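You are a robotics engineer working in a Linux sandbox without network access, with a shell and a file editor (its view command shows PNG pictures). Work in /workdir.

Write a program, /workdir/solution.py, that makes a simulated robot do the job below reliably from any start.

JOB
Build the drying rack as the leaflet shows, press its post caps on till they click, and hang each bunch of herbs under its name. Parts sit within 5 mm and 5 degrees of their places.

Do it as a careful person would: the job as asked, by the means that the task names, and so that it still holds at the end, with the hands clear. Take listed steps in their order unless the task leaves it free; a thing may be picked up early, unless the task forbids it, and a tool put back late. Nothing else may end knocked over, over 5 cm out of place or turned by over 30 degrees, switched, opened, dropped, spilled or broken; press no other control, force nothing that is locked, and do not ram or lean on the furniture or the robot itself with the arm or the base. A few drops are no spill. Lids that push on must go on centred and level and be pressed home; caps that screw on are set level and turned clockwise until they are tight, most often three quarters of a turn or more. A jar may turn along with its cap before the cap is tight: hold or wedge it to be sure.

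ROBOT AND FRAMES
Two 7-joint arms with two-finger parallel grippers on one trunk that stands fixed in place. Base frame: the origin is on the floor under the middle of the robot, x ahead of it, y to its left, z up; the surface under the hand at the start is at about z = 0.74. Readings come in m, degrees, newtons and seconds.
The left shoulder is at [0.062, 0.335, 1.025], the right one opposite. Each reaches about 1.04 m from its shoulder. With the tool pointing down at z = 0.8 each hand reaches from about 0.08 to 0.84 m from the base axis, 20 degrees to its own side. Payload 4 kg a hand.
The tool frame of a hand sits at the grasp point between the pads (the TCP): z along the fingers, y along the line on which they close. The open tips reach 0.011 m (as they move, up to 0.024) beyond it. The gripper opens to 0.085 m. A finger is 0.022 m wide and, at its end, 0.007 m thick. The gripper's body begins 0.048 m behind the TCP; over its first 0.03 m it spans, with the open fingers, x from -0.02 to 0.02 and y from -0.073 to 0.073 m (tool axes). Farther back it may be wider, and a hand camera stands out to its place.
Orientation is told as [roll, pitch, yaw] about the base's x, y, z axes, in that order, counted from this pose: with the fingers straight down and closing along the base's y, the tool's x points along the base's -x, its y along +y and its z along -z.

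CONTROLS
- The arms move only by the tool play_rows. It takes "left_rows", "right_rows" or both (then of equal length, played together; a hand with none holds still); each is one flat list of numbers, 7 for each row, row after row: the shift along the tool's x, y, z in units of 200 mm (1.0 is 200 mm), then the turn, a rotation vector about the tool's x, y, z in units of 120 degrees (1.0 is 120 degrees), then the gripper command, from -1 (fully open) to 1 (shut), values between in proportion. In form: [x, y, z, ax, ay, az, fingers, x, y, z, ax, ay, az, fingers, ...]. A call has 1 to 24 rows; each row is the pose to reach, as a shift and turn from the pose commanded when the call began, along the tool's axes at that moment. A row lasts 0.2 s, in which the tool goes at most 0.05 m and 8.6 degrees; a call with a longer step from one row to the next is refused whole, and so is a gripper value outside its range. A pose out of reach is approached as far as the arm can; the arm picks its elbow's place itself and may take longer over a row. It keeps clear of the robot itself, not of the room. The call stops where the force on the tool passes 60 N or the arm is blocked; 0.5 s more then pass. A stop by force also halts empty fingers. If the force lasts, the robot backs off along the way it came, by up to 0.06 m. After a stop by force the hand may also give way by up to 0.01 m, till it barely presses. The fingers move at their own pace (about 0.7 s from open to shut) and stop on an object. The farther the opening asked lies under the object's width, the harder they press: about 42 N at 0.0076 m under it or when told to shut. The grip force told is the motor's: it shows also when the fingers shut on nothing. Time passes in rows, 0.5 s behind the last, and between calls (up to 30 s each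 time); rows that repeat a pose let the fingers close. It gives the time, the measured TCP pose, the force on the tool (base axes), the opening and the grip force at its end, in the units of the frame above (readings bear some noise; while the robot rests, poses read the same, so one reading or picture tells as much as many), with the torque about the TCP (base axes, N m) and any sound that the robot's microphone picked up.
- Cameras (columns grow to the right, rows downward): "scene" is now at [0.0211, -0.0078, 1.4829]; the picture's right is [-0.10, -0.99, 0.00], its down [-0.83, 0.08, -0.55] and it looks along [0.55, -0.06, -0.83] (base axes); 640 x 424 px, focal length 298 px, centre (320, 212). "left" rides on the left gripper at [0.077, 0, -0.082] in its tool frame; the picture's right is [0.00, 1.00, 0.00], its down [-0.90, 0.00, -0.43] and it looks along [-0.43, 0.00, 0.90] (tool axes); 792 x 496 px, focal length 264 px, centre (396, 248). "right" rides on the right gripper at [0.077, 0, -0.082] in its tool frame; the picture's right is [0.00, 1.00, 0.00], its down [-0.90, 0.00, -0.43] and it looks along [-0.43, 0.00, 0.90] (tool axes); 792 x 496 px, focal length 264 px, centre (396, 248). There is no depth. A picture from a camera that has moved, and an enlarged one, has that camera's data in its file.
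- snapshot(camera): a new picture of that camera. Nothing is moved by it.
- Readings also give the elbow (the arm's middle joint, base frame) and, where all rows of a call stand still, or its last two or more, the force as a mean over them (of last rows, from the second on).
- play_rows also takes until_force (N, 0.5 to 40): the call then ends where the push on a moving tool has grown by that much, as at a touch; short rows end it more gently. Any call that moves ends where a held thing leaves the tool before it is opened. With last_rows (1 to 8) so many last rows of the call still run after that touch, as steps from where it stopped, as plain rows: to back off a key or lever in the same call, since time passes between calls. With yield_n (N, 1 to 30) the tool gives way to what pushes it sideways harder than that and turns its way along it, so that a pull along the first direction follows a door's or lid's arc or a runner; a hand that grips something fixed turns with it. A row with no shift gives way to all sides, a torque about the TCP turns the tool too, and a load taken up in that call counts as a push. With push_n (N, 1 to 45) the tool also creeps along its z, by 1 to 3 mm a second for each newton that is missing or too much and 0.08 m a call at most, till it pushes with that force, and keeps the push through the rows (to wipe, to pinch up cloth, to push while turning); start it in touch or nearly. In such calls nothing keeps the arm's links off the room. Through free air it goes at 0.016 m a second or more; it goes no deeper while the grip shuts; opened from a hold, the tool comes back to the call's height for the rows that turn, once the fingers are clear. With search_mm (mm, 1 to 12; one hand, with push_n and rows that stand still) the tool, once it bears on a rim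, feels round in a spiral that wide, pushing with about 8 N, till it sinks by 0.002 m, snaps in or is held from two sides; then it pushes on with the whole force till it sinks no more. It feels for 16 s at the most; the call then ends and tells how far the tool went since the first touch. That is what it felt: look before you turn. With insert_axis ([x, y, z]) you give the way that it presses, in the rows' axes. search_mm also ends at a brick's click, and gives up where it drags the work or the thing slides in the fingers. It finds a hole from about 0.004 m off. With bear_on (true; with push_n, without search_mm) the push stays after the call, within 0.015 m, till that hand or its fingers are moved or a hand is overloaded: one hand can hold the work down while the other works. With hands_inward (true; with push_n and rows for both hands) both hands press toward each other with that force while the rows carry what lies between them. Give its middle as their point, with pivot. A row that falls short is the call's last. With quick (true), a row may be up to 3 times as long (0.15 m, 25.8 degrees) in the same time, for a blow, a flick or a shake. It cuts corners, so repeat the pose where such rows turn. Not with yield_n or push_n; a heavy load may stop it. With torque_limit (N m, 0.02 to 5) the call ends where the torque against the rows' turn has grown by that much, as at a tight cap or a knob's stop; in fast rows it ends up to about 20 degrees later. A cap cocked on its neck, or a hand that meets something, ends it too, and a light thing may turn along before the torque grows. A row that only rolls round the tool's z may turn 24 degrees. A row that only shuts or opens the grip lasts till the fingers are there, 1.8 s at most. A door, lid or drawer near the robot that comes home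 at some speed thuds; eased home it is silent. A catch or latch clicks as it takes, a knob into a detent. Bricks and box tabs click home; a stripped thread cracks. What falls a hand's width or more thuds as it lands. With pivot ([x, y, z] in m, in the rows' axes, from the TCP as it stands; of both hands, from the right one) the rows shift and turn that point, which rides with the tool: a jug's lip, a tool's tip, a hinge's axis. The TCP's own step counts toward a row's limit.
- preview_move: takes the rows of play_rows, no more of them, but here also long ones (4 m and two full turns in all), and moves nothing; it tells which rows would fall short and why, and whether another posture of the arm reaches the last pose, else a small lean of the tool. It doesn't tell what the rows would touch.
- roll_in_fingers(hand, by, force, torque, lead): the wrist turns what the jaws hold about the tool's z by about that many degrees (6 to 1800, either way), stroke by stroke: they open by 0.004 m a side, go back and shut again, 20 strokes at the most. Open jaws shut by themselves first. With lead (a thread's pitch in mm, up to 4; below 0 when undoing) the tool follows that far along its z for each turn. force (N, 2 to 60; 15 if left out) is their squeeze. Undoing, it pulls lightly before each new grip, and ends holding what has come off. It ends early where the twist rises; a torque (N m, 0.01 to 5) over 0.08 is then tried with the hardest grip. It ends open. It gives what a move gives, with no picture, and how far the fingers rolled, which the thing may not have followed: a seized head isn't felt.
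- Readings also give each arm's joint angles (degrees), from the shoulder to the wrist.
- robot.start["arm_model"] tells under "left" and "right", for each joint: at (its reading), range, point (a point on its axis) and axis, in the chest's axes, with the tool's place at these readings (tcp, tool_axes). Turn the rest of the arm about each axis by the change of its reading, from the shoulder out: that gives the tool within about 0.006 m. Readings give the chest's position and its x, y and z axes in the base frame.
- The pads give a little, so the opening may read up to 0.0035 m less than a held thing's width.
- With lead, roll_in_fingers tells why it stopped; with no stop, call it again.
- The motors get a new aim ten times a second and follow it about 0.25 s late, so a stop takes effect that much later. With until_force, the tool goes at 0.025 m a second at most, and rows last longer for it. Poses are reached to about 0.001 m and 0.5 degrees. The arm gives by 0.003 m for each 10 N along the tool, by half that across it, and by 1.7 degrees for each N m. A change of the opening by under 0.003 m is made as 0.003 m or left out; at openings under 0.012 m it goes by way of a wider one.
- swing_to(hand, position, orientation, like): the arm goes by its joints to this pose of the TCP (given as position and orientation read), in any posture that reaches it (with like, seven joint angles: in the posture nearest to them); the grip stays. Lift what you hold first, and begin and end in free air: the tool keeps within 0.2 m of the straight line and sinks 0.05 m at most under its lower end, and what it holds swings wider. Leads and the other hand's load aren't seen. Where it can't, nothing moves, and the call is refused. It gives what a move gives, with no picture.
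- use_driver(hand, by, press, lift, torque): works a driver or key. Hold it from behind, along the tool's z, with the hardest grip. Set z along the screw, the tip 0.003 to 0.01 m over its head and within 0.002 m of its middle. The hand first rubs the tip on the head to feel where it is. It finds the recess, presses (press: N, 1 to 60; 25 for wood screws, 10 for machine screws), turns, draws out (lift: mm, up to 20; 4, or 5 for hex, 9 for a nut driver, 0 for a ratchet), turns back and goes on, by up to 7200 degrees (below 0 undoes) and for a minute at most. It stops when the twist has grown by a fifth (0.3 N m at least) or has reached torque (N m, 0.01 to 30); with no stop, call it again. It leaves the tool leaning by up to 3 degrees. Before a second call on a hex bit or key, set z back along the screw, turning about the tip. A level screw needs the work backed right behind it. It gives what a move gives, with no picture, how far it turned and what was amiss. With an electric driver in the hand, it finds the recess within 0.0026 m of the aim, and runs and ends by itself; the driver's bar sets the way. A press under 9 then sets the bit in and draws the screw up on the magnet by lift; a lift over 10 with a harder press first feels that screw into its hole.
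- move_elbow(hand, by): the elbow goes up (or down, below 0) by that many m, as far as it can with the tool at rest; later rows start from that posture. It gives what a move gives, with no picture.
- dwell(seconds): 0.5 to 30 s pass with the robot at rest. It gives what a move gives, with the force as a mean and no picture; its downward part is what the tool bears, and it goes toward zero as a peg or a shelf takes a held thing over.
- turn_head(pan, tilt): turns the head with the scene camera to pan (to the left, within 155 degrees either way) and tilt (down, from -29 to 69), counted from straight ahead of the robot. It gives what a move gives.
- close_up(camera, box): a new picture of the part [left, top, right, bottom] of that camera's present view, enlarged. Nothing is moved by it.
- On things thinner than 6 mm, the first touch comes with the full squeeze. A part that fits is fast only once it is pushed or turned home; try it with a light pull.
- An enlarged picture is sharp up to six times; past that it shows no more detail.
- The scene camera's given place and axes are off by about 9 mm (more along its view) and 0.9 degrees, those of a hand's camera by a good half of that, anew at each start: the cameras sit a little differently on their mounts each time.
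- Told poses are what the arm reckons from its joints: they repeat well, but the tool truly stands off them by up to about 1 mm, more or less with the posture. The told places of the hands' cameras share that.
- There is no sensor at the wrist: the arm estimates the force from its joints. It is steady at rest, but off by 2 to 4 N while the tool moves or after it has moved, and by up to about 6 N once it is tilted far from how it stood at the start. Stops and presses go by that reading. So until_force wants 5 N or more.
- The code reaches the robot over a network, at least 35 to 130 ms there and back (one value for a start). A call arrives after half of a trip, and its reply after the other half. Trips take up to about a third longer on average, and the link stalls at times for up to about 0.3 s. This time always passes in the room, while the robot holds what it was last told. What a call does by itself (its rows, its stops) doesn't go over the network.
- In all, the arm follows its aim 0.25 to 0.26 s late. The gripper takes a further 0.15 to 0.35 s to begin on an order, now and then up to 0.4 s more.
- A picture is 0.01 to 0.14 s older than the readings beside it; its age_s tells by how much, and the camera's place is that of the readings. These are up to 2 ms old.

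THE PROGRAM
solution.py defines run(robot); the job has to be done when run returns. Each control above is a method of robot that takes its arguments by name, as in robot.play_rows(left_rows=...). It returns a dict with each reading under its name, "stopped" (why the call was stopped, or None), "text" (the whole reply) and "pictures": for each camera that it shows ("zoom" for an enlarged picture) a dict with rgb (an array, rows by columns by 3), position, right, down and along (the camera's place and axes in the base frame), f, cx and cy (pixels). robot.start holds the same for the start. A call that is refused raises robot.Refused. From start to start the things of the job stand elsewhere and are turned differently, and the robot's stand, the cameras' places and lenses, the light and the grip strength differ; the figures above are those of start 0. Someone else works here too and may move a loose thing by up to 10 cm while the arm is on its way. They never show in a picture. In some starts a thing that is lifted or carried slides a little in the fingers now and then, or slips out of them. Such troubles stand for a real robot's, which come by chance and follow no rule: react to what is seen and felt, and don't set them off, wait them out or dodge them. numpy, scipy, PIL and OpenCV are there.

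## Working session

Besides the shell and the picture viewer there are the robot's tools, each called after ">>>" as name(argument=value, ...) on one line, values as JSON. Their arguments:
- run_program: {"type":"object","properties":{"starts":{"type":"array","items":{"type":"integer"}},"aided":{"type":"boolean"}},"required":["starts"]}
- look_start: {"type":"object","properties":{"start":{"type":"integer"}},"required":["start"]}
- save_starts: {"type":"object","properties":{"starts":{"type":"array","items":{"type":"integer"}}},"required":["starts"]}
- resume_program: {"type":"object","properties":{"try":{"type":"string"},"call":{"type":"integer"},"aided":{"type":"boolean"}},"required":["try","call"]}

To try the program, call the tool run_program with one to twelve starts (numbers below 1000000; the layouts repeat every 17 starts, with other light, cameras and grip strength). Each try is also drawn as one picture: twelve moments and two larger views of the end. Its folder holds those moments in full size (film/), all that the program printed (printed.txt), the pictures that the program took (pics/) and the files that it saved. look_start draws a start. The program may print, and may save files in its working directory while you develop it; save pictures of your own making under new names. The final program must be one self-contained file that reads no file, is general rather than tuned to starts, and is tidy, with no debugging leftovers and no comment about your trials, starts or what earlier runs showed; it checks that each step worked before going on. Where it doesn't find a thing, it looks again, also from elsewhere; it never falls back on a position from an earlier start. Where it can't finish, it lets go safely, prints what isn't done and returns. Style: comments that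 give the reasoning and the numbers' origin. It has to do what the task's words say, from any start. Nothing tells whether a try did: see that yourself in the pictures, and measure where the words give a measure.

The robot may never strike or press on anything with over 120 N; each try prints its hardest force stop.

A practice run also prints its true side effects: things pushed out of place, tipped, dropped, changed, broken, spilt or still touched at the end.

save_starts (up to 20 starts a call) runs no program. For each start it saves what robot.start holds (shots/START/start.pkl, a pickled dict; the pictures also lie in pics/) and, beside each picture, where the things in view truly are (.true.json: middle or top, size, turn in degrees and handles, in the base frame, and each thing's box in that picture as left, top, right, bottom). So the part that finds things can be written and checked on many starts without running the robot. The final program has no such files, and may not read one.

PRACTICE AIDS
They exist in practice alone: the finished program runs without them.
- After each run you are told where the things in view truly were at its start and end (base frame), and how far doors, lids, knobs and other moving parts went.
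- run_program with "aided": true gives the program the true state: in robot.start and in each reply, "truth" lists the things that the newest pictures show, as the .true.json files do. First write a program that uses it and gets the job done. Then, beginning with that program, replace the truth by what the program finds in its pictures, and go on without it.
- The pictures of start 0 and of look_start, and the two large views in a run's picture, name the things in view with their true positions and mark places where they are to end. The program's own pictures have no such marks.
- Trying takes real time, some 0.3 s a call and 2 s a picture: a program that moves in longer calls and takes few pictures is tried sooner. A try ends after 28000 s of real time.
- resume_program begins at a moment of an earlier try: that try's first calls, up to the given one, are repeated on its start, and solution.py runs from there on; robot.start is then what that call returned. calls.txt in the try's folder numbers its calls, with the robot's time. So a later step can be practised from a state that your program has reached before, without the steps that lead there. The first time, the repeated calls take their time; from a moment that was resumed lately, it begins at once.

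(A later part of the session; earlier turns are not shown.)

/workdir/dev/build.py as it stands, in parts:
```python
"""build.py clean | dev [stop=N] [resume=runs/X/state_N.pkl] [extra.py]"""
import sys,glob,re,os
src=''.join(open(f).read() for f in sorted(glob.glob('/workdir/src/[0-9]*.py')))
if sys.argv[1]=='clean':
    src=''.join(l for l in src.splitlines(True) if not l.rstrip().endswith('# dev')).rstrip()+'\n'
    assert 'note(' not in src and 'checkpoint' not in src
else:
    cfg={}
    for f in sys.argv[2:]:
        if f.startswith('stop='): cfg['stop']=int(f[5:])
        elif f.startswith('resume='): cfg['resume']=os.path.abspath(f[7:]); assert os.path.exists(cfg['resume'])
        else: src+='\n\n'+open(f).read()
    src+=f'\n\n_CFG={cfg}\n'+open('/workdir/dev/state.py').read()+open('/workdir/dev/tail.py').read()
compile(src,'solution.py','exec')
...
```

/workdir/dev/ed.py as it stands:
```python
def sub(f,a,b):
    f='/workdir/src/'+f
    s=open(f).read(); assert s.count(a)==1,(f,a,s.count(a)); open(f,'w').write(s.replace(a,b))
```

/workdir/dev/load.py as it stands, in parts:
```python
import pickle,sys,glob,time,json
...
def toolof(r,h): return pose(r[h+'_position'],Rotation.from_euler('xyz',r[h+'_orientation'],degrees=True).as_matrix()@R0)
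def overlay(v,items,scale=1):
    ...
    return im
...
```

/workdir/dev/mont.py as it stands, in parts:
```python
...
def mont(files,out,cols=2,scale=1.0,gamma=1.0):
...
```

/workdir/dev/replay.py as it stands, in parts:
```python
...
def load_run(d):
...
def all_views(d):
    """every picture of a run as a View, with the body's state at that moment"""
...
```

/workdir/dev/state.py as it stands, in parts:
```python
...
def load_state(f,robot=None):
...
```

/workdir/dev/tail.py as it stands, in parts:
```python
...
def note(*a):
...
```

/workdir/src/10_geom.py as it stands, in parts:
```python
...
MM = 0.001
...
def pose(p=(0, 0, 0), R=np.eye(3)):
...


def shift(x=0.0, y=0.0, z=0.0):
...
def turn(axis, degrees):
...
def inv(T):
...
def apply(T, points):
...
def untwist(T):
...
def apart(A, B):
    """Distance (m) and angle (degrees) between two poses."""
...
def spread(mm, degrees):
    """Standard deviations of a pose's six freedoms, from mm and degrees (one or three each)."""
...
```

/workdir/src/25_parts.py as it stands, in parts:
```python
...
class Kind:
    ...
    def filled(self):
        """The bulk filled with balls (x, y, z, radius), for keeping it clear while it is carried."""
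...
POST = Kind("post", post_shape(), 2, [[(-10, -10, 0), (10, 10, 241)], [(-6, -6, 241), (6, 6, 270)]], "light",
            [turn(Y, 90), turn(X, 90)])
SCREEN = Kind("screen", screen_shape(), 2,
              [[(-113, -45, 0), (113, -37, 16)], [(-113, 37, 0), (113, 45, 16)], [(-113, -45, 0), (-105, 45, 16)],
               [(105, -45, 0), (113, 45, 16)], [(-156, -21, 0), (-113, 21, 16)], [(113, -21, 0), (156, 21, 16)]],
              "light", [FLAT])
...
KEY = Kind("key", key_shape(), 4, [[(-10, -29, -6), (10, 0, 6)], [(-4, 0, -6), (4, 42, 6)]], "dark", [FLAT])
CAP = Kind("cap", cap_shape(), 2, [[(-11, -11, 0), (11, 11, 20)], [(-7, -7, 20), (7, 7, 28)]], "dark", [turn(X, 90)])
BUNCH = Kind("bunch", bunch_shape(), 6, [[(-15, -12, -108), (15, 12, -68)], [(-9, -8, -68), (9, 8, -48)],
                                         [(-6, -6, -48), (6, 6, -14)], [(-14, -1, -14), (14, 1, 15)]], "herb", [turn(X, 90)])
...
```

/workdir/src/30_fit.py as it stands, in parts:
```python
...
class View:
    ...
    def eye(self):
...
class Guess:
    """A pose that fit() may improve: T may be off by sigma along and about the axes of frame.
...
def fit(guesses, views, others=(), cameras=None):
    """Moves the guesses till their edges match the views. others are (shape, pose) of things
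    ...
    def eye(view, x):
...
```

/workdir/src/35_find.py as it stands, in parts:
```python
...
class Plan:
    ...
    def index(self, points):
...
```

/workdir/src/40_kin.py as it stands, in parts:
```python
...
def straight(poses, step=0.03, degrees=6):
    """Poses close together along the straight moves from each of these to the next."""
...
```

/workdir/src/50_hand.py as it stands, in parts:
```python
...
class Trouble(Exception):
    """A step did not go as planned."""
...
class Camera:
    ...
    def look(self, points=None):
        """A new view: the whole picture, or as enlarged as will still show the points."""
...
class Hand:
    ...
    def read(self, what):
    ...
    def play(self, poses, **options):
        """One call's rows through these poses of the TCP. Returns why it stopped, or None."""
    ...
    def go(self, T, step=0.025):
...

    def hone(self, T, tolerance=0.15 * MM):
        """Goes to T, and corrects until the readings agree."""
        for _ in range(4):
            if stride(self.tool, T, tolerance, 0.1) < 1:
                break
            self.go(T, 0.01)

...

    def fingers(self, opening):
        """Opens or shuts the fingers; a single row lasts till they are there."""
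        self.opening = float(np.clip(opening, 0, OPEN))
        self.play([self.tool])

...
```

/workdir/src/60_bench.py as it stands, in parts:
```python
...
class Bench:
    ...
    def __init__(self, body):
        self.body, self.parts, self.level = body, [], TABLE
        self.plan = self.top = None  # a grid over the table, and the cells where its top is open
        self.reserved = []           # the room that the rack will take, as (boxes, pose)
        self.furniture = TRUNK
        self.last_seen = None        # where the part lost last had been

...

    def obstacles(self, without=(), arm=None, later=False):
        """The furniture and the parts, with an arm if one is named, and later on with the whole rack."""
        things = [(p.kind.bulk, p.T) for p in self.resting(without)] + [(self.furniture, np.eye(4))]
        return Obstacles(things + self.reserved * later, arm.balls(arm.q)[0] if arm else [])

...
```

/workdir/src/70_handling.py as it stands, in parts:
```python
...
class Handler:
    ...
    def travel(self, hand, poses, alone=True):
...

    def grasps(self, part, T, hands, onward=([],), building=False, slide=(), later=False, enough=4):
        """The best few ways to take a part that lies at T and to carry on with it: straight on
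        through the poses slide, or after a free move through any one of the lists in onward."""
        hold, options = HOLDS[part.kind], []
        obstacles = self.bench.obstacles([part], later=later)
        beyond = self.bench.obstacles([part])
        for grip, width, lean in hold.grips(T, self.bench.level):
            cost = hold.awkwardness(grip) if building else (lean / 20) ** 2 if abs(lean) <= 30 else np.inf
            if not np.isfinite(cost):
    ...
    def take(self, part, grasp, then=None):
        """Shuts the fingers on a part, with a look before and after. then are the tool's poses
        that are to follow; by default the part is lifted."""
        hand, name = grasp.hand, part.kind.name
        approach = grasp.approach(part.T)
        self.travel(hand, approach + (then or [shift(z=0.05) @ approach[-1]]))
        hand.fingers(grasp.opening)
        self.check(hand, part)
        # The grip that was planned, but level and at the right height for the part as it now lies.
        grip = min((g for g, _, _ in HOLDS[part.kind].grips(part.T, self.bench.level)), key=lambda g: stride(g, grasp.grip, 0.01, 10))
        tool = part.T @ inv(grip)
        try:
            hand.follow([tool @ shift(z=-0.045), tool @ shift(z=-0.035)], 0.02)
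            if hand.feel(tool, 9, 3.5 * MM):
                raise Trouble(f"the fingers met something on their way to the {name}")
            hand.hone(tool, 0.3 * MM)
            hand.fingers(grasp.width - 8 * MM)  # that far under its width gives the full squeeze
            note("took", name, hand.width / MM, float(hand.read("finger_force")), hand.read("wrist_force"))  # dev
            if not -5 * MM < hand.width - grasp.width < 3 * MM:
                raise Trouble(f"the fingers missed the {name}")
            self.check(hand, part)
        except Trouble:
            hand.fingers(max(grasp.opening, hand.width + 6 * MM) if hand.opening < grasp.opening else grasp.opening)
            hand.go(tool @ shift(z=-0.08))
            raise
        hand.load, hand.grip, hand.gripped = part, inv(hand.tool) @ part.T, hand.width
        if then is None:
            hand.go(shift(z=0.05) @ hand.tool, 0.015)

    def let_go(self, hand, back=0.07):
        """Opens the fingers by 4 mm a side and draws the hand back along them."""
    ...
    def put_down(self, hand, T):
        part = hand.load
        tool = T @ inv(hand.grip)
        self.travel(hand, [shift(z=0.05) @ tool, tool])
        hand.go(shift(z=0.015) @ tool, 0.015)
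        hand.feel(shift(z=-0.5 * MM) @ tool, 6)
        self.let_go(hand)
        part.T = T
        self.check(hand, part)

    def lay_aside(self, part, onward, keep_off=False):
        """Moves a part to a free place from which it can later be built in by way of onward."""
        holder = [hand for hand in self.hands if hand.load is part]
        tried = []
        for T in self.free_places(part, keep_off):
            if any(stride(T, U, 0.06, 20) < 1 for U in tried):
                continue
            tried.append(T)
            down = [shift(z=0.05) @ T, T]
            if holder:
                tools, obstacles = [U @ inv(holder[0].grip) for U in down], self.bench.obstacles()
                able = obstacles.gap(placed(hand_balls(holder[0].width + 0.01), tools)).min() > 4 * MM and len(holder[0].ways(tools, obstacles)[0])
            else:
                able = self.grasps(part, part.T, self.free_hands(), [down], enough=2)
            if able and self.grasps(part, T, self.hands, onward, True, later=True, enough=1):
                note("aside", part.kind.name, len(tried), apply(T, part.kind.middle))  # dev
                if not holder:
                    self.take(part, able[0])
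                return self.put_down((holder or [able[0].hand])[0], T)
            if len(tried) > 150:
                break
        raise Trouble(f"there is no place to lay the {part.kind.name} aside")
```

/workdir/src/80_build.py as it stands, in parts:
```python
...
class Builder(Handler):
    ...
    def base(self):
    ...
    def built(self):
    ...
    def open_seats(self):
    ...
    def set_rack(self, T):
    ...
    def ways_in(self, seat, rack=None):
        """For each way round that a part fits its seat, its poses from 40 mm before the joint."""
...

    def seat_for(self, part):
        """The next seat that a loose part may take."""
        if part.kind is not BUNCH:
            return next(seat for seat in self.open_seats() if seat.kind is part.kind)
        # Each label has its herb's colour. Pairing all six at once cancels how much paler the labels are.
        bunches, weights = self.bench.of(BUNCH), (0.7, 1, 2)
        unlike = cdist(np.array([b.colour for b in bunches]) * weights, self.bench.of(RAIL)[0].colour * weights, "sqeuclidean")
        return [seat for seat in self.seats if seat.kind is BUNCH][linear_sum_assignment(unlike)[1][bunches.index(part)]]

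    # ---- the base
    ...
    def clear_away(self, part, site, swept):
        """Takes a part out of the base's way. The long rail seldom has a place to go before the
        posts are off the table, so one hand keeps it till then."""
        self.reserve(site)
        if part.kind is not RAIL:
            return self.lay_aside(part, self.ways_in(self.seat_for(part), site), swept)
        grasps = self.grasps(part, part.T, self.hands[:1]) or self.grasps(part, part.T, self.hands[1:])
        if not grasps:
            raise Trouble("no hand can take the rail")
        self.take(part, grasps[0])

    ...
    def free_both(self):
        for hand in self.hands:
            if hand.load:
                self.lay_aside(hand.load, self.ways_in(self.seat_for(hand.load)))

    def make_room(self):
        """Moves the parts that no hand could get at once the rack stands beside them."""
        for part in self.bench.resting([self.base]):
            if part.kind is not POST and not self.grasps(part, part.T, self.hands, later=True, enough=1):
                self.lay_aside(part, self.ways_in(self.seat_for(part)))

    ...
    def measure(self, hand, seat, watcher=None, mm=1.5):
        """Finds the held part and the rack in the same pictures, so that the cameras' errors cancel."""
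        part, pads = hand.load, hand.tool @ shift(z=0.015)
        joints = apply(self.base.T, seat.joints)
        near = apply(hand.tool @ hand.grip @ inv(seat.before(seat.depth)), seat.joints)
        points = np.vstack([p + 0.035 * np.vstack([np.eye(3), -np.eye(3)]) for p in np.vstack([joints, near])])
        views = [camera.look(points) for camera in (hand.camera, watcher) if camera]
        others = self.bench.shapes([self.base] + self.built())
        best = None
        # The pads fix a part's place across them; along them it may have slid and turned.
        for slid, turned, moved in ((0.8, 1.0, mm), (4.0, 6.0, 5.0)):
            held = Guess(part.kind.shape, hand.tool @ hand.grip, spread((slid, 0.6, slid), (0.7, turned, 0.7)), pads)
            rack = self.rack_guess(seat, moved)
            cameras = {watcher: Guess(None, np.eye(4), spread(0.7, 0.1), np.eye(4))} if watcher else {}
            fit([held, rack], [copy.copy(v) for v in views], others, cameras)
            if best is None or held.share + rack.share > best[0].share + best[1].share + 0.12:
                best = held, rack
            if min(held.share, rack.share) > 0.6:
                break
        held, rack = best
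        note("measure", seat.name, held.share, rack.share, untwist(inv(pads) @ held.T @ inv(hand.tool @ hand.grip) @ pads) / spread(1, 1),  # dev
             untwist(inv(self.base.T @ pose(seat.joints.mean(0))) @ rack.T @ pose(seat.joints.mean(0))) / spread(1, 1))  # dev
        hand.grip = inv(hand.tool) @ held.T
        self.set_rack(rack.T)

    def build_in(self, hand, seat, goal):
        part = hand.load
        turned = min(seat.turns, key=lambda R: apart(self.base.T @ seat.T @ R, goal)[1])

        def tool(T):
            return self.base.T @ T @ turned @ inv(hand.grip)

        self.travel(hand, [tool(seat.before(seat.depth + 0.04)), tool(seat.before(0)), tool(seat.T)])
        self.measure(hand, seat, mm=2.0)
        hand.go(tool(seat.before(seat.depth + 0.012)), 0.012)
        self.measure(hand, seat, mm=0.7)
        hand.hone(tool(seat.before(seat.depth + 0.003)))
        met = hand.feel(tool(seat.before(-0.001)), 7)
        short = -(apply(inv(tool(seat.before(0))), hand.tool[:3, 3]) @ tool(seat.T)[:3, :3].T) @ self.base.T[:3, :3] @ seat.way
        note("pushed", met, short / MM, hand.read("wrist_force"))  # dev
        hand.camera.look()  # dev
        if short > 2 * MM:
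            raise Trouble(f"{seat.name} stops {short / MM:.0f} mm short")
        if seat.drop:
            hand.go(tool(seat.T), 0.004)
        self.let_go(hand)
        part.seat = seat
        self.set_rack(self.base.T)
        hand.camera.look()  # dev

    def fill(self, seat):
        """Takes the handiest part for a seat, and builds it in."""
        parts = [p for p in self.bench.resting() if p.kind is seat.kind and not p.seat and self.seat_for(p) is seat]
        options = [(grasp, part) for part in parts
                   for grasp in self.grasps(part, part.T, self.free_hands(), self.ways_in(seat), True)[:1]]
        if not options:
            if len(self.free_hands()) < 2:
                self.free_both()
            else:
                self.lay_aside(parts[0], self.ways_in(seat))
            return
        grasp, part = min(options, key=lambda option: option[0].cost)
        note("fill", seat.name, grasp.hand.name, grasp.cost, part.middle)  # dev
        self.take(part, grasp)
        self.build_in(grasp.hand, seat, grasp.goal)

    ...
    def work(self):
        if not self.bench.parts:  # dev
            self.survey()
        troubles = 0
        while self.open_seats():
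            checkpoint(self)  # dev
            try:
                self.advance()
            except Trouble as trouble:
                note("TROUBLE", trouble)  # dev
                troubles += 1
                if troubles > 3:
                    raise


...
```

View /workdir/pics/m.png

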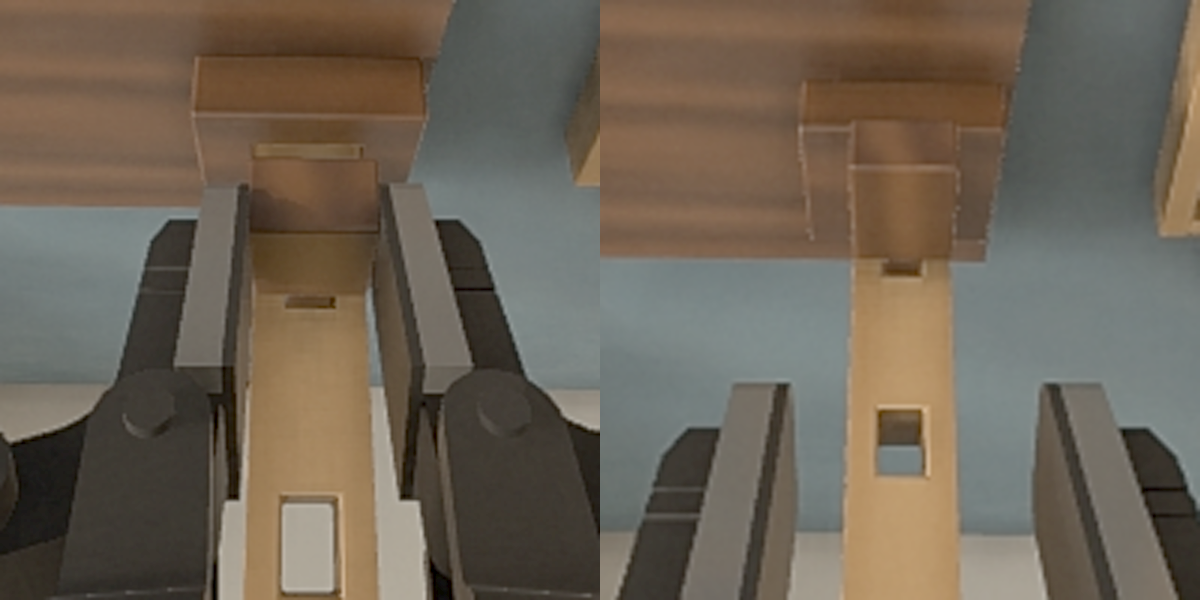

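```bash
cd /workdir/dev && cat > t_k.py <<'EOF'
exec(open('/workdir/dev/replay.py').read())
d='/workdir/runs/012_start0'; start,L=load_run(d)
np.set_printoptions(precision=4)
for i in range(124,142):
    n,kw,r=L[i]
    if 'time' in r: print(i+1,n,r['right_position'],r['right_orientation'],r['right_width'],r['right_wrist_force'],r['stopped'])
Tp=toolof(L[125][2],'right'); Te=toolof(L[137][2],'right')
print(apply(Te@inv(Tp),(0.609,-0.456,0.746)))
B=load_state(d+'/state_142.pkl'); print([p.middle for p in B.built()],B.base.middle)
EOF
python3 t_k.py
```

```text
125 play_rows [0.5988, -0.4228, 0.7687] [0.1, -29.9, -72.5] 0.0329 [2.2, 1.8, -1.4] None
126 play_rows [0.5994, -0.4223, 0.7687] [-0.3, -30.1, -72.7] 0.0201 [1.9, 0.8, -1.0] None
128 play_rows [0.5995, -0.4226, 0.8192] [-0.3, -30.1, -72.7] 0.0201 [0.5, 1.3, -2.4] None
129 play_rows [0.4832, 0.0685, 0.8204] [-0.1, -30.3, -1.0] 0.0201 [2.4, 0.4, 0.8] None
131 play_rows [0.5126, 0.0689, 0.8187] [-0.8, -30.3, -0.7] 0.0201 [1.9, 0.3, -0.5] None
133 play_rows [0.5223, 0.0694, 0.8193] [-0.7, -30.4, -0.2] 0.0201 [1.1, 0.9, 0.5] None
134 play_rows [0.5217, 0.0691, 0.8196] [-0.4, -30.7, -0.7] 0.0201 [1.5, 0.6, 0.3] None
135 play_rows [0.5217, 0.0692, 0.8206] [-0.4, -30.7, -0.7] 0.0201 [0.9, 0.4, 0.5] None
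136 play_rows [0.5214, 0.069, 0.8197] [-0.4, -30.6, -0.2] 0.0201 [0.9, 0.3, 0.6] None
137 play_rows [0.5575, 0.0684, 0.8194] [-0.4, -30.5, -0.7] 0.0201 [1.6, 1.0, -1.8] None
138 play_rows [0.5674, 0.0692, 0.82] [-0.8, -30.7, -0.2] 0.0201 [1.4, 1.0, -1.3] None
140 play_rows [0.5675, 0.0692, 0.8202] [-0.8, -30.7, -0.2] 0.0295 [1.9, 0.9, -0.7] None
141 play_rows [0.5318, 0.0704, 0.8803] [-0.8, -30.7, -0.2] 0.0295 [1.5, 1.1, -1.8] None
[0.6027 0.0679 0.7977]
[array([0.6091, 0.0687, 0.8803]), array([ 0.6056, -0.2013,  0.8805]), array([0.6057, 0.0687, 0.7973])] [ 0.6075 -0.0663  0.7584]
```

```bash
cd /workdir/dev && cat > t_k.py <<'EOF'
exec(open('/workdir/dev/replay.py').read())
d='/workdir/runs/012_start0'
B=load_state(d+'/state_142.pkl'); body,V=all_views(d)
for v in V:
    if v.camera.hand: v.T=v.T@B.hands[v.camera.name=='right'].camera.mount
W={v.call:v for v in V}
T=shift(0.609,-0.456,0.746)@turn(Z,-162)@pose(-KEY.middle)
if T[1,1]>0: T=T@pose(KEY.middle)@turn(Z,180)@pose(-KEY.middle)
ims=[]
for c in (119,127):
    v=W[c]; ims.append(overlay(v,[(KEY.shape,T)]))
    g=Guess(KEY.shape,T,spread(3,(0.2,0.2,3)),T); fit([g],[v]); print(c,g.share,untwist(inv(T)@g.T)/spread(1,1),'eye',apply(inv(T),v.eye)/MM); ims.append(overlay(v,[(KEY.shape,g.T)]))
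for v in V[1:5]:
    g=Guess(KEY.shape,T,spread((3,3,0.1),(0.2,0.2,3)),T); fit([g],[v]); print(v.camera.name,g.share,untwist(inv(T)@g.T)/spread(1,1))
mont(ims,'/workdir/pics/m.png',2,1,1)
EOF
python3 t_k.py
```

```text
119 0.96875 [-0.47  2.36 -0.39 -0.1   0.03 -0.53] eye [   3.89 -174.15  119.48]
127 0.9494949494949495 [-0.93  3.3   0.71 -0.19 -0.   -0.44] eye [   1.02 -134.03   50.4 ]
right 0.8076923076923077 [0.17 1.1  0.   0.   0.   0.23]
left 0.7647058823529411 [-0.29  3.73  0.01 -0.01  0.    0.12]
right 0.9117647058823529 [ 0.28  1.34 -0.   -0.    0.01 -0.02]
left 0.0 [0. 0. 0. 0. 0. 0.]
```

View /workdir/pics/m.png

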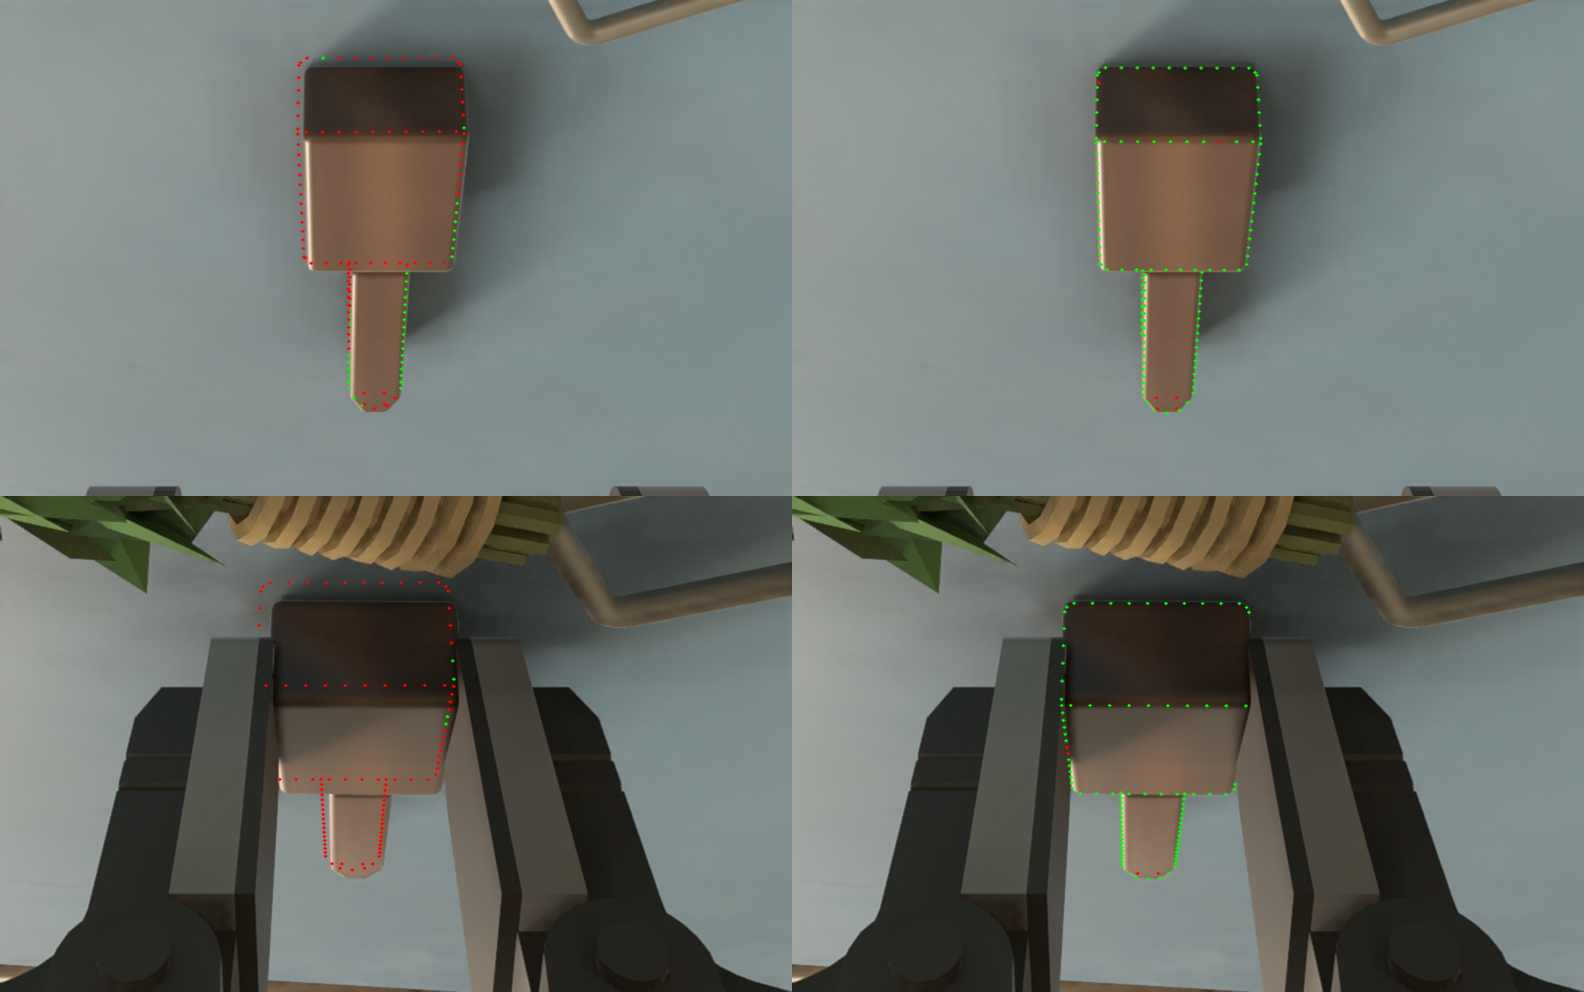

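```bash
cd /workdir/dev && python3 - <<'EOF'
from ed import sub
def cut(f,a,b,new):
    f='/workdir/src/'+f; s=open(f).read(); i=s.index(a); j=s.index(b,i); open(f,'w').write(s[:i]+new+s[j:])
open('ed.py','a').write('''def cut(f,a,b,new):
    f='/workdir/src/'+f; s=open(f).read(); assert s.count(a)==1,(a,s.count(a)); i=s.index(a); j=s.index(b,i); open(f,'w').write(s[:i]+new+s[j:])
''')
cut('50_hand.py','    def hone(self','    def fingers(','''    def hone(self, T, point=(0, 0, 0), tolerance=0.25 * MM):
        """Goes to T, and corrects until the readings put a point of the tool frame where it
        belongs. The wrist has 0.6 degrees of play, so a smaller turn is made up for by a shift."""
        for _ in range(4):
            error = apply(T, point) - apply(self.tool, point)
            if apart(self.tool, T)[1] > 0.7:
                self.go(T, 0.01)
            elif np.linalg.norm(error) > tolerance:
                self.go(pose(error) @ self.tool, 0.01)

    def feel(self, move, force, step=1.5 * MM):
        """Creeps by move, or until the push grows by force. Tells whether it met something. A stop
        takes 0.25 s, so at 1.5 mm a row the arm (0.3 mm per N) presses some 6 N harder."""
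        poses = straight([self.tool, pose(move) @ self.tool], step, 2)[1:]
        return any(self.play(poses[i:i + 24], until_force=force) for i in range(0, len(poses), 24))

''')
f='70_handling.py'
sub(f,'hand.feel(tool, 9, 3.5 * MM)','hand.feel(tool[:3, 3] - hand.tool[:3, 3], 9, 3.5 * MM)')
sub(f,'hand.hone(tool, 0.3 * MM)','hand.hone(tool, tolerance=0.6 * MM)')
sub(f,'hand.feel(shift(z=-0.5 * MM) @ tool, 6)','hand.feel(-0.0155 * Z, 6)')
sub(f,'slide=(), later=False,','slide=(), later=0,')
sub(f,'''    def lay_aside(self, part, onward, keep_off=False):
        """Moves a part to a free place from which it can later be built in by way of onward."""''','''    def lay_aside(self, part, onward, later, keep_off=False):
        """Moves a part to a free place from which it can be built in by way of onward, once
        that many of the rack's seats are filled."""''')
sub(f,'True, later=True, enough=1)','True, later=later, enough=1)')
f='60_bench.py'
sub(f,'''later=False):
        """The furniture and the parts, with an arm if one is named, and later on with the whole rack."""''','''later=0):
        """The furniture and the parts, with an arm if one is named, and with the first seats of
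        the rack as if they were filled."""''')
sub(f,'self.reserved * later','self.reserved[:later]')
sub(f,"# the room that the rack will take, as (boxes, pose)","# the room that each seat of the rack will take, as (boxes, pose)")
f='80_build.py'
cut(f,'    def seat_for(','        # Each label','''    def seats_for(self, part):
        """The seats that a loose part may still take."""
        if part.kind is not BUNCH:
            return [seat for seat in self.open_seats() if seat.kind is part.kind]
''')
sub(f,'''        return [seat for seat in self.seats if seat.kind is BUNCH][linear_sum_assignment(unlike)[1][bunches.index(part)]]
''','''        return [self.seats[-6:][linear_sum_assignment(unlike)[1][bunches.index(part)]]]

    def set_aside(self, part, site=None, keep_off=False):
        seats = self.seats_for(part)
        self.lay_aside(part, self.ways_in(seats[0], site), self.seats.index(seats[-1]), keep_off)
''')
sub(f,'self.lay_aside(part, self.ways_in(self.seat_for(part), site), swept)','self.set_aside(part, site, swept)')
sub(f,'self.lay_aside(hand.load, self.ways_in(self.seat_for(hand.load)))','self.set_aside(hand.load)')
sub(f,'''            if part.kind is not POST and not self.grasps(part, part.T, self.hands, later=True, enough=1):
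                self.lay_aside(part, self.ways_in(self.seat_for(part)))''','''            if not self.grasps(part, part.T, self.hands, later=self.seats.index(self.seats_for(part)[-1]), enough=1):
                self.set_aside(part)''')
sub(f,'if p.kind is seat.kind and not p.seat and self.seat_for(p) is seat]','if not p.seat and seat in self.seats_for(p)]')
sub(f,'self.lay_aside(parts[0], self.ways_in(seat))','self.set_aside(parts[0])')
sub(f,'''        points = np.vstack([p + 0.035 * np.vstack([np.eye(3), -np.eye(3)]) for p in np.vstack([joints, near])])
''','''        points = np.vstack([p + 0.04 * np.vstack([np.eye(3), -np.eye(3)]) for p in np.vstack([joints, near, pads[:3, 3]])])
''')
cut(f,'    def build_in(','    def fill(','''    def build_in(self, hand, seat, goal):
        part = hand.load
        turned = min(seat.turns, key=lambda R: apart(self.base.T @ seat.T @ R, goal)[1])

        def tool(short):
            return self.base.T @ seat.before(short) @ turned @ inv(hand.grip)

        def way():
            return self.base.T[:3, :3] @ seat.way

        def left():
            return (tool(0) - hand.tool)[:3, 3] @ way()

        def push(to, step=1.5 * MM):
            """Pushes on till that far from home. A stop after some progress may be mere friction."""
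            for _ in range(4):
                before = left()
                if not hand.feel((before - to) * way(), 7, step) or before - left() < 2.5 * MM:
                    break
            note("pushed", to / MM, left() / MM, hand.read("wrist_force"))  # dev
            return left() < max(to, 0) + 2 * MM

        self.travel(hand, [tool(seat.depth + 0.04), tool(0), shift(z=-seat.drop) @ tool(0)])
        self.measure(hand, seat, mm=2.0)
        hand.go(tool(seat.depth + 0.012), 0.012)
        self.measure(hand, seat, mm=0.7)
        hand.hone(tool(seat.depth + 0.004), apply(inv(tool(seat.depth)) @ self.base.T, seat.joints.mean(0)))
        if seat.kind is SCREEN:
            done = push(seat.depth - 0.045) and push(0.008, 5 * MM) and push(-0.002)
        elif seat.kind is CAP:
            done = push(-0.001)
            hand.camera.look()  # dev
            for force in (12, 12, 12):
                hand.feel(0.008 * way(), force, 0.7 * MM)
                note("press", left() / MM, hand.read("wrist_force"), self.body.reading["text"][-300:], list(self.body.reading))  # dev
            done = True
        else:
            done = push({KEY: -0.003, BUNCH: 0}.get(seat.kind, -0.002))
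        hand.camera.look()  # dev
        if not done:
            raise Trouble(f"{seat.name} stops {left() / MM:.0f} mm short")
        if seat.drop:
            hand.go(shift(z=-seat.drop) @ hand.tool, 0.004)
        self.let_go(hand)
        part.seat = seat
        self.set_rack(self.base.T)
        hand.camera.look()  # dev

''')
sub(f,'if troubles > 3:','if troubles > 0:')
EOF
cd ..; python3 dev/build.py dev resume=runs/012_start0/state_142.pkl
```

```text
2093 lines
```

>>> resume_program(try="012_start0", call=142)

```text
start 0: the program ran to its end; ended at 409 s after 82 calls; force stops 0; side effects: none; picture: runs/013_start0/film.png
truly, at the start (base frame, m): rack base middle [0.608, -0.067, 0.757], turned -91.0 degrees; rack post middle [0.352, -0.06, 0.75], turned 87.0 degrees; drying screen middle [0.541, 0.175, 0.748], turned 5.0 degrees; wooden key middle [0.467, -0.579, 0.746], turned 83.0 degrees; wooden key middle [0.609, -0.456, 0.746], turned -162.0 degrees; rack post middle [0.412, -0.048, 0.75], turned 91.0 degrees; drying screen middle [0.652, 0.336, 0.748], turned 2.0 degrees; wooden key middle [0.394, -0.484, 0.746], turned -128.0 degrees; wooden key middle [0.472, -0.478, 0.746], turned 12.0 degrees; lavender bunch middle [0.569, -0.331, 0.752], turned -89.0 degrees; marigold bunch middle [0.441, -0.266, 0.752], turned -86.0 degrees; mint bunch middle [0.568, -0.383, 0.752], turned -92.0 degrees; rose bunch middle [0.385, -0.387, 0.752], turned -83.0 degrees; chamomile bunch middle [0.585, -0.272, 0.752], turned -96.0 degrees; cornflower bunch middle [0.416, -0.327, 0.752], turned -86.0 degrees; peg rail middle [0.485, -0.069, 0.749], turned -96.0 degrees
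truly, at the end (base frame, m): rack base middle [0.63, -0.062, 0.757], turned -98.0 degrees; rack post middle [0.61, -0.196, 0.879], turned 82.0 degrees; drying screen middle [0.541, 0.175, 0.748], turned 5.0 degrees; wooden key middle [0.54, 0.012, 0.746], turned 165.0 degrees; wooden key middle [0.642, 0.073, 0.796], turned -98.0 degrees; rack post middle [0.649, 0.072, 0.879], turned 82.0 degrees; drying screen middle [0.629, -0.062, 0.81], turned -98.0 degrees; wooden key middle [0.394, -0.484, 0.746], turned -128.0 degrees; wooden key middle [0.605, -0.195, 0.796], turned -98.0 degrees; lavender bunch middle [0.569, -0.331, 0.752], turned -89.0 degrees; marigold bunch middle [0.441, -0.266, 0.752], turned -86.0 degrees; mint bunch middle [0.568, -0.383, 0.752], turned -92.0 degrees; rose bunch middle [0.385, -0.387, 0.752], turned -83.0 degrees; chamomile bunch middle [0.526, -0.24, 0.752], turned -157.0 degrees; cornflower bunch middle [0.416, -0.327, 0.752], turned -86.0 degrees; peg rail middle [0.488, -0.057, 0.749], turned 84.0 degrees
  File "solution.py", line 1635, in take
    self.travel(hand, approach + (then or [shift(z=0.05) @ approach[-1]]))
    ~~~~~~~~~~~^^^^^^^^^^^^^^^^^^^^^^^^^^^^^^^^^^^^^^^^^^^^^^^^^^^^^^^^^^^
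  File "solution.py", line 1511, in travel
    hand.travel(poses, self.bench.obstacles(arm=hand.other))
    ~~~~~~~~~~~^^^^^^^^^^^^^^^^^^^^^^^^^^^^^^^^^^^^^^^^^^^^^
  File "solution.py", line 1210, in travel
    raise Trouble(f"the {self.name} arm finds no way")
<run_path>.Trouble: the left arm finds no way

real 190 cpu 4 calls 82 {'t': 408.7, 'pics': 18, 'base': 142}
```

```bash
cd /workdir; wc -l src/*; ls runs; ls runs/013_start0 runs/013_start0/pics | head -80; grep -v ' rows ' runs/013_start0/notes.txt | head -120
```

```text
    77 src/10_geom.py
   122 src/20_shape.py
   167 src/25_parts.py
   222 src/30_fit.py
   226 src/35_find.py
   115 src/40_kin.py
    51 src/45_clear.py
   259 src/50_hand.py
    81 src/55_holds.py
   157 src/60_bench.py
   242 src/70_handling.py
    52 src/75_site.py
   263 src/80_build.py
  2034 total
002_start0
003_start3
004_start3
005_start3
006_start3
008_start1
008_start10
008_start11
008_start12
008_start13
008_start16
008_start5
008_start7
008_start9
009_start5
010_start1
010_start10
010_start11
010_start12
010_start13
010_start16
010_start7
010_start9
011_start0
012_start0
013_start0
runs/013_start0:
calls.txt
film
film.png
log.pkl
notes.txt
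pics
printed.txt
solution.py
state_142.pkl
state_169.pkl
state_196.pkl
state_222.pkl

runs/013_start0/pics:
172_right.json
172_right.png
177_zoom.json
177_zoom.png
184_zoom.json
184_zoom.png
189_zoom.json
189_zoom.png
191_zoom.json
191_zoom.png
199_right.json
199_right.png
202_right.json
202_right.png
210_left.json
210_left.png
214_left.json
214_left.png
218_left.json
218_left.png
220_left.json
220_left.png
229_left.json
229_left.png
232_left.json
232_left.png
238_zoom.json
238_zoom.png
242_zoom.json
242_zoom.png
246_zoom.json
246_zoom.png
248_zoom.json
248_zoom.png
257_right.json
257_right.png
260_right.json
260_right.png
[142 0s] CHECKPOINT 3
[142 0s] fill the lower right key right 2.57 [ 0.47 -0.48  0.75]
[146 261s] confirm key 0.98 [ 0.11  1.03 -0.93  0.01 -0.   -0.04]
[152 270s] took key 20.1 41.4 [-0.2  1.6  1.2]
[153 270s] confirm key 0.9 [-0.11  1.06  0.18  0.03 -0.01 -0.44]
[157 282s] measure the lower right key 0.89 0.84 [-0.23  0.01 -0.21  0.01  0.37  0.37] [-0.28 -0.08 -0.08 -0.11  0.04  0.  ]
[159 284s] measure the lower right key 0.93 0.93 [ 0.05  0.04 -0.08 -0.23  0.16 -0.24] [ 0.19 -0.12 -0.11 -0.09  0.01  0.02]
[165 296s] pushed -3.0 -2.35 [ 1.4  1.3 -0.9]
[169 299s] CHECKPOINT 4
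[169 299s] fill the lower screen left 1.94 [0.65 0.33 0.75]
[169 299s] swing right 3 [ 68.3  37.2  66.5 124.2 101.3 -25.5  53.5] to [-4.79  1.05 32.55 99.36 -0.57 79.75 -7.56] 0.06
[176 316s] confirm screen 0.92 [ 0.    0.39  0.24 -0.01 -0.06  0.04]
[179 321s] took screen 8.1 41.5 [-0.3  1.  -1.2]
[180 321s] confirm screen 0.94 [-0.37 -1.   -0.25  0.02 -0.   -0.03]
[183 328s] measure the lower screen 0.77 0.82 [ 0.44  0.15  0.23  0.2  -0.14 -0.02] [-0.05 -0.34  0.08  0.13 -0.02 -0.04]
[185 330s] measure the lower screen 0.75 0.83 [ 0.1  -0.04  0.17  0.05 -0.04  0.01] [ 0.02 -0.03 -0.05  0.02  0.01  0.01]
[189 340s] pushed 167.0 167.44 [-0.4 -0.7 -0.2]
[191 348s] pushed 8.0 8.04 [-0.5 -1.  -4.3]
[192 350s] pushed -2.0 -1.16 [-0.1  0.4 -2.8]
[196 353s] CHECKPOINT 5
[196 353s] fill the upper left key right 2.92 [ 0.47 -0.58  0.75]
[201 364s] confirm key 0.98 [-0.21  0.81 -0.34 -0.05 -0.01  0.07]
[204 371s] took key 20.1 41.8 [-0.2  1.4  0.7]
[205 371s] confirm key 0.92 [-0.33  0.13  0.35 -0.04  0.01 -0.58]
[209 381s] measure the upper left key 0.56 0.73 [ 0.54  0.41  0.44  0.04 -0.7   0.23] [-0.03 -1.2  -0.22 -0.04 -0.07 -0.2 ]
[211 383s] measure the upper left key 0.6 0.68 [-0.48 -0.    0.09  0.65  0.78  0.55] [ 0.1   0.18 -0.14 -0.04 -0.03  0.04]
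[218 396s] pushed -3.0 -3.09 [-3.2  2.   2.1]
[222 400s] CHECKPOINT 6
[222 400s] fill the upper right key left 4.3 [ 0.39 -0.48  0.75]
[224 409s] TROUBLE the left arm finds no way
[224 409s] Traceback (most recent call last):
  File "solution.py", line 2087, in run
    b=load_state(_CFG['resume'],P); _S['base']=int(_CFG['resume'].split('_')[-1][:-4]); b.work()
                                                                                        ~~~~~~^^
  File "solution.py", line 2024, in work
    self.advance()
    ~~~~~~~~~~~~^^
  File "solution.py", line 2015, in advance
    self.fill(seat)
    ~~~~~~~~~^^^^^^
  File "solution.py", line 1998, in fill
    self.take(part, grasp)
    ~~~~~~~~~^^^^^^^^^^^^^
  File "solution.py", line 1635, in take
    self.travel(hand, approach + (then or [shift(z=0.05) @ approach[-1]]))
    ~~~~~~~~~~~^^^^^^^^^^^^^^^^^^^^^^^^^^^^^^^^^^^^^^^^^^^^^^^^^^^^^^^^^^^
  File "solution.py", line 1511, in travel
    hand.travel(poses, self.bench.obstacles(arm=hand.other))
    ~~~~~~~~~~~^^^^^^^^^^^^^^^^^^^^^^^^^^^^^^^^^^^^^^^^^^^^^
  File "solution.py", line 1210, in travel
    raise Trouble(f"the {self.name} arm finds no way")
<run_path>.Trouble: the left arm finds no way
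```

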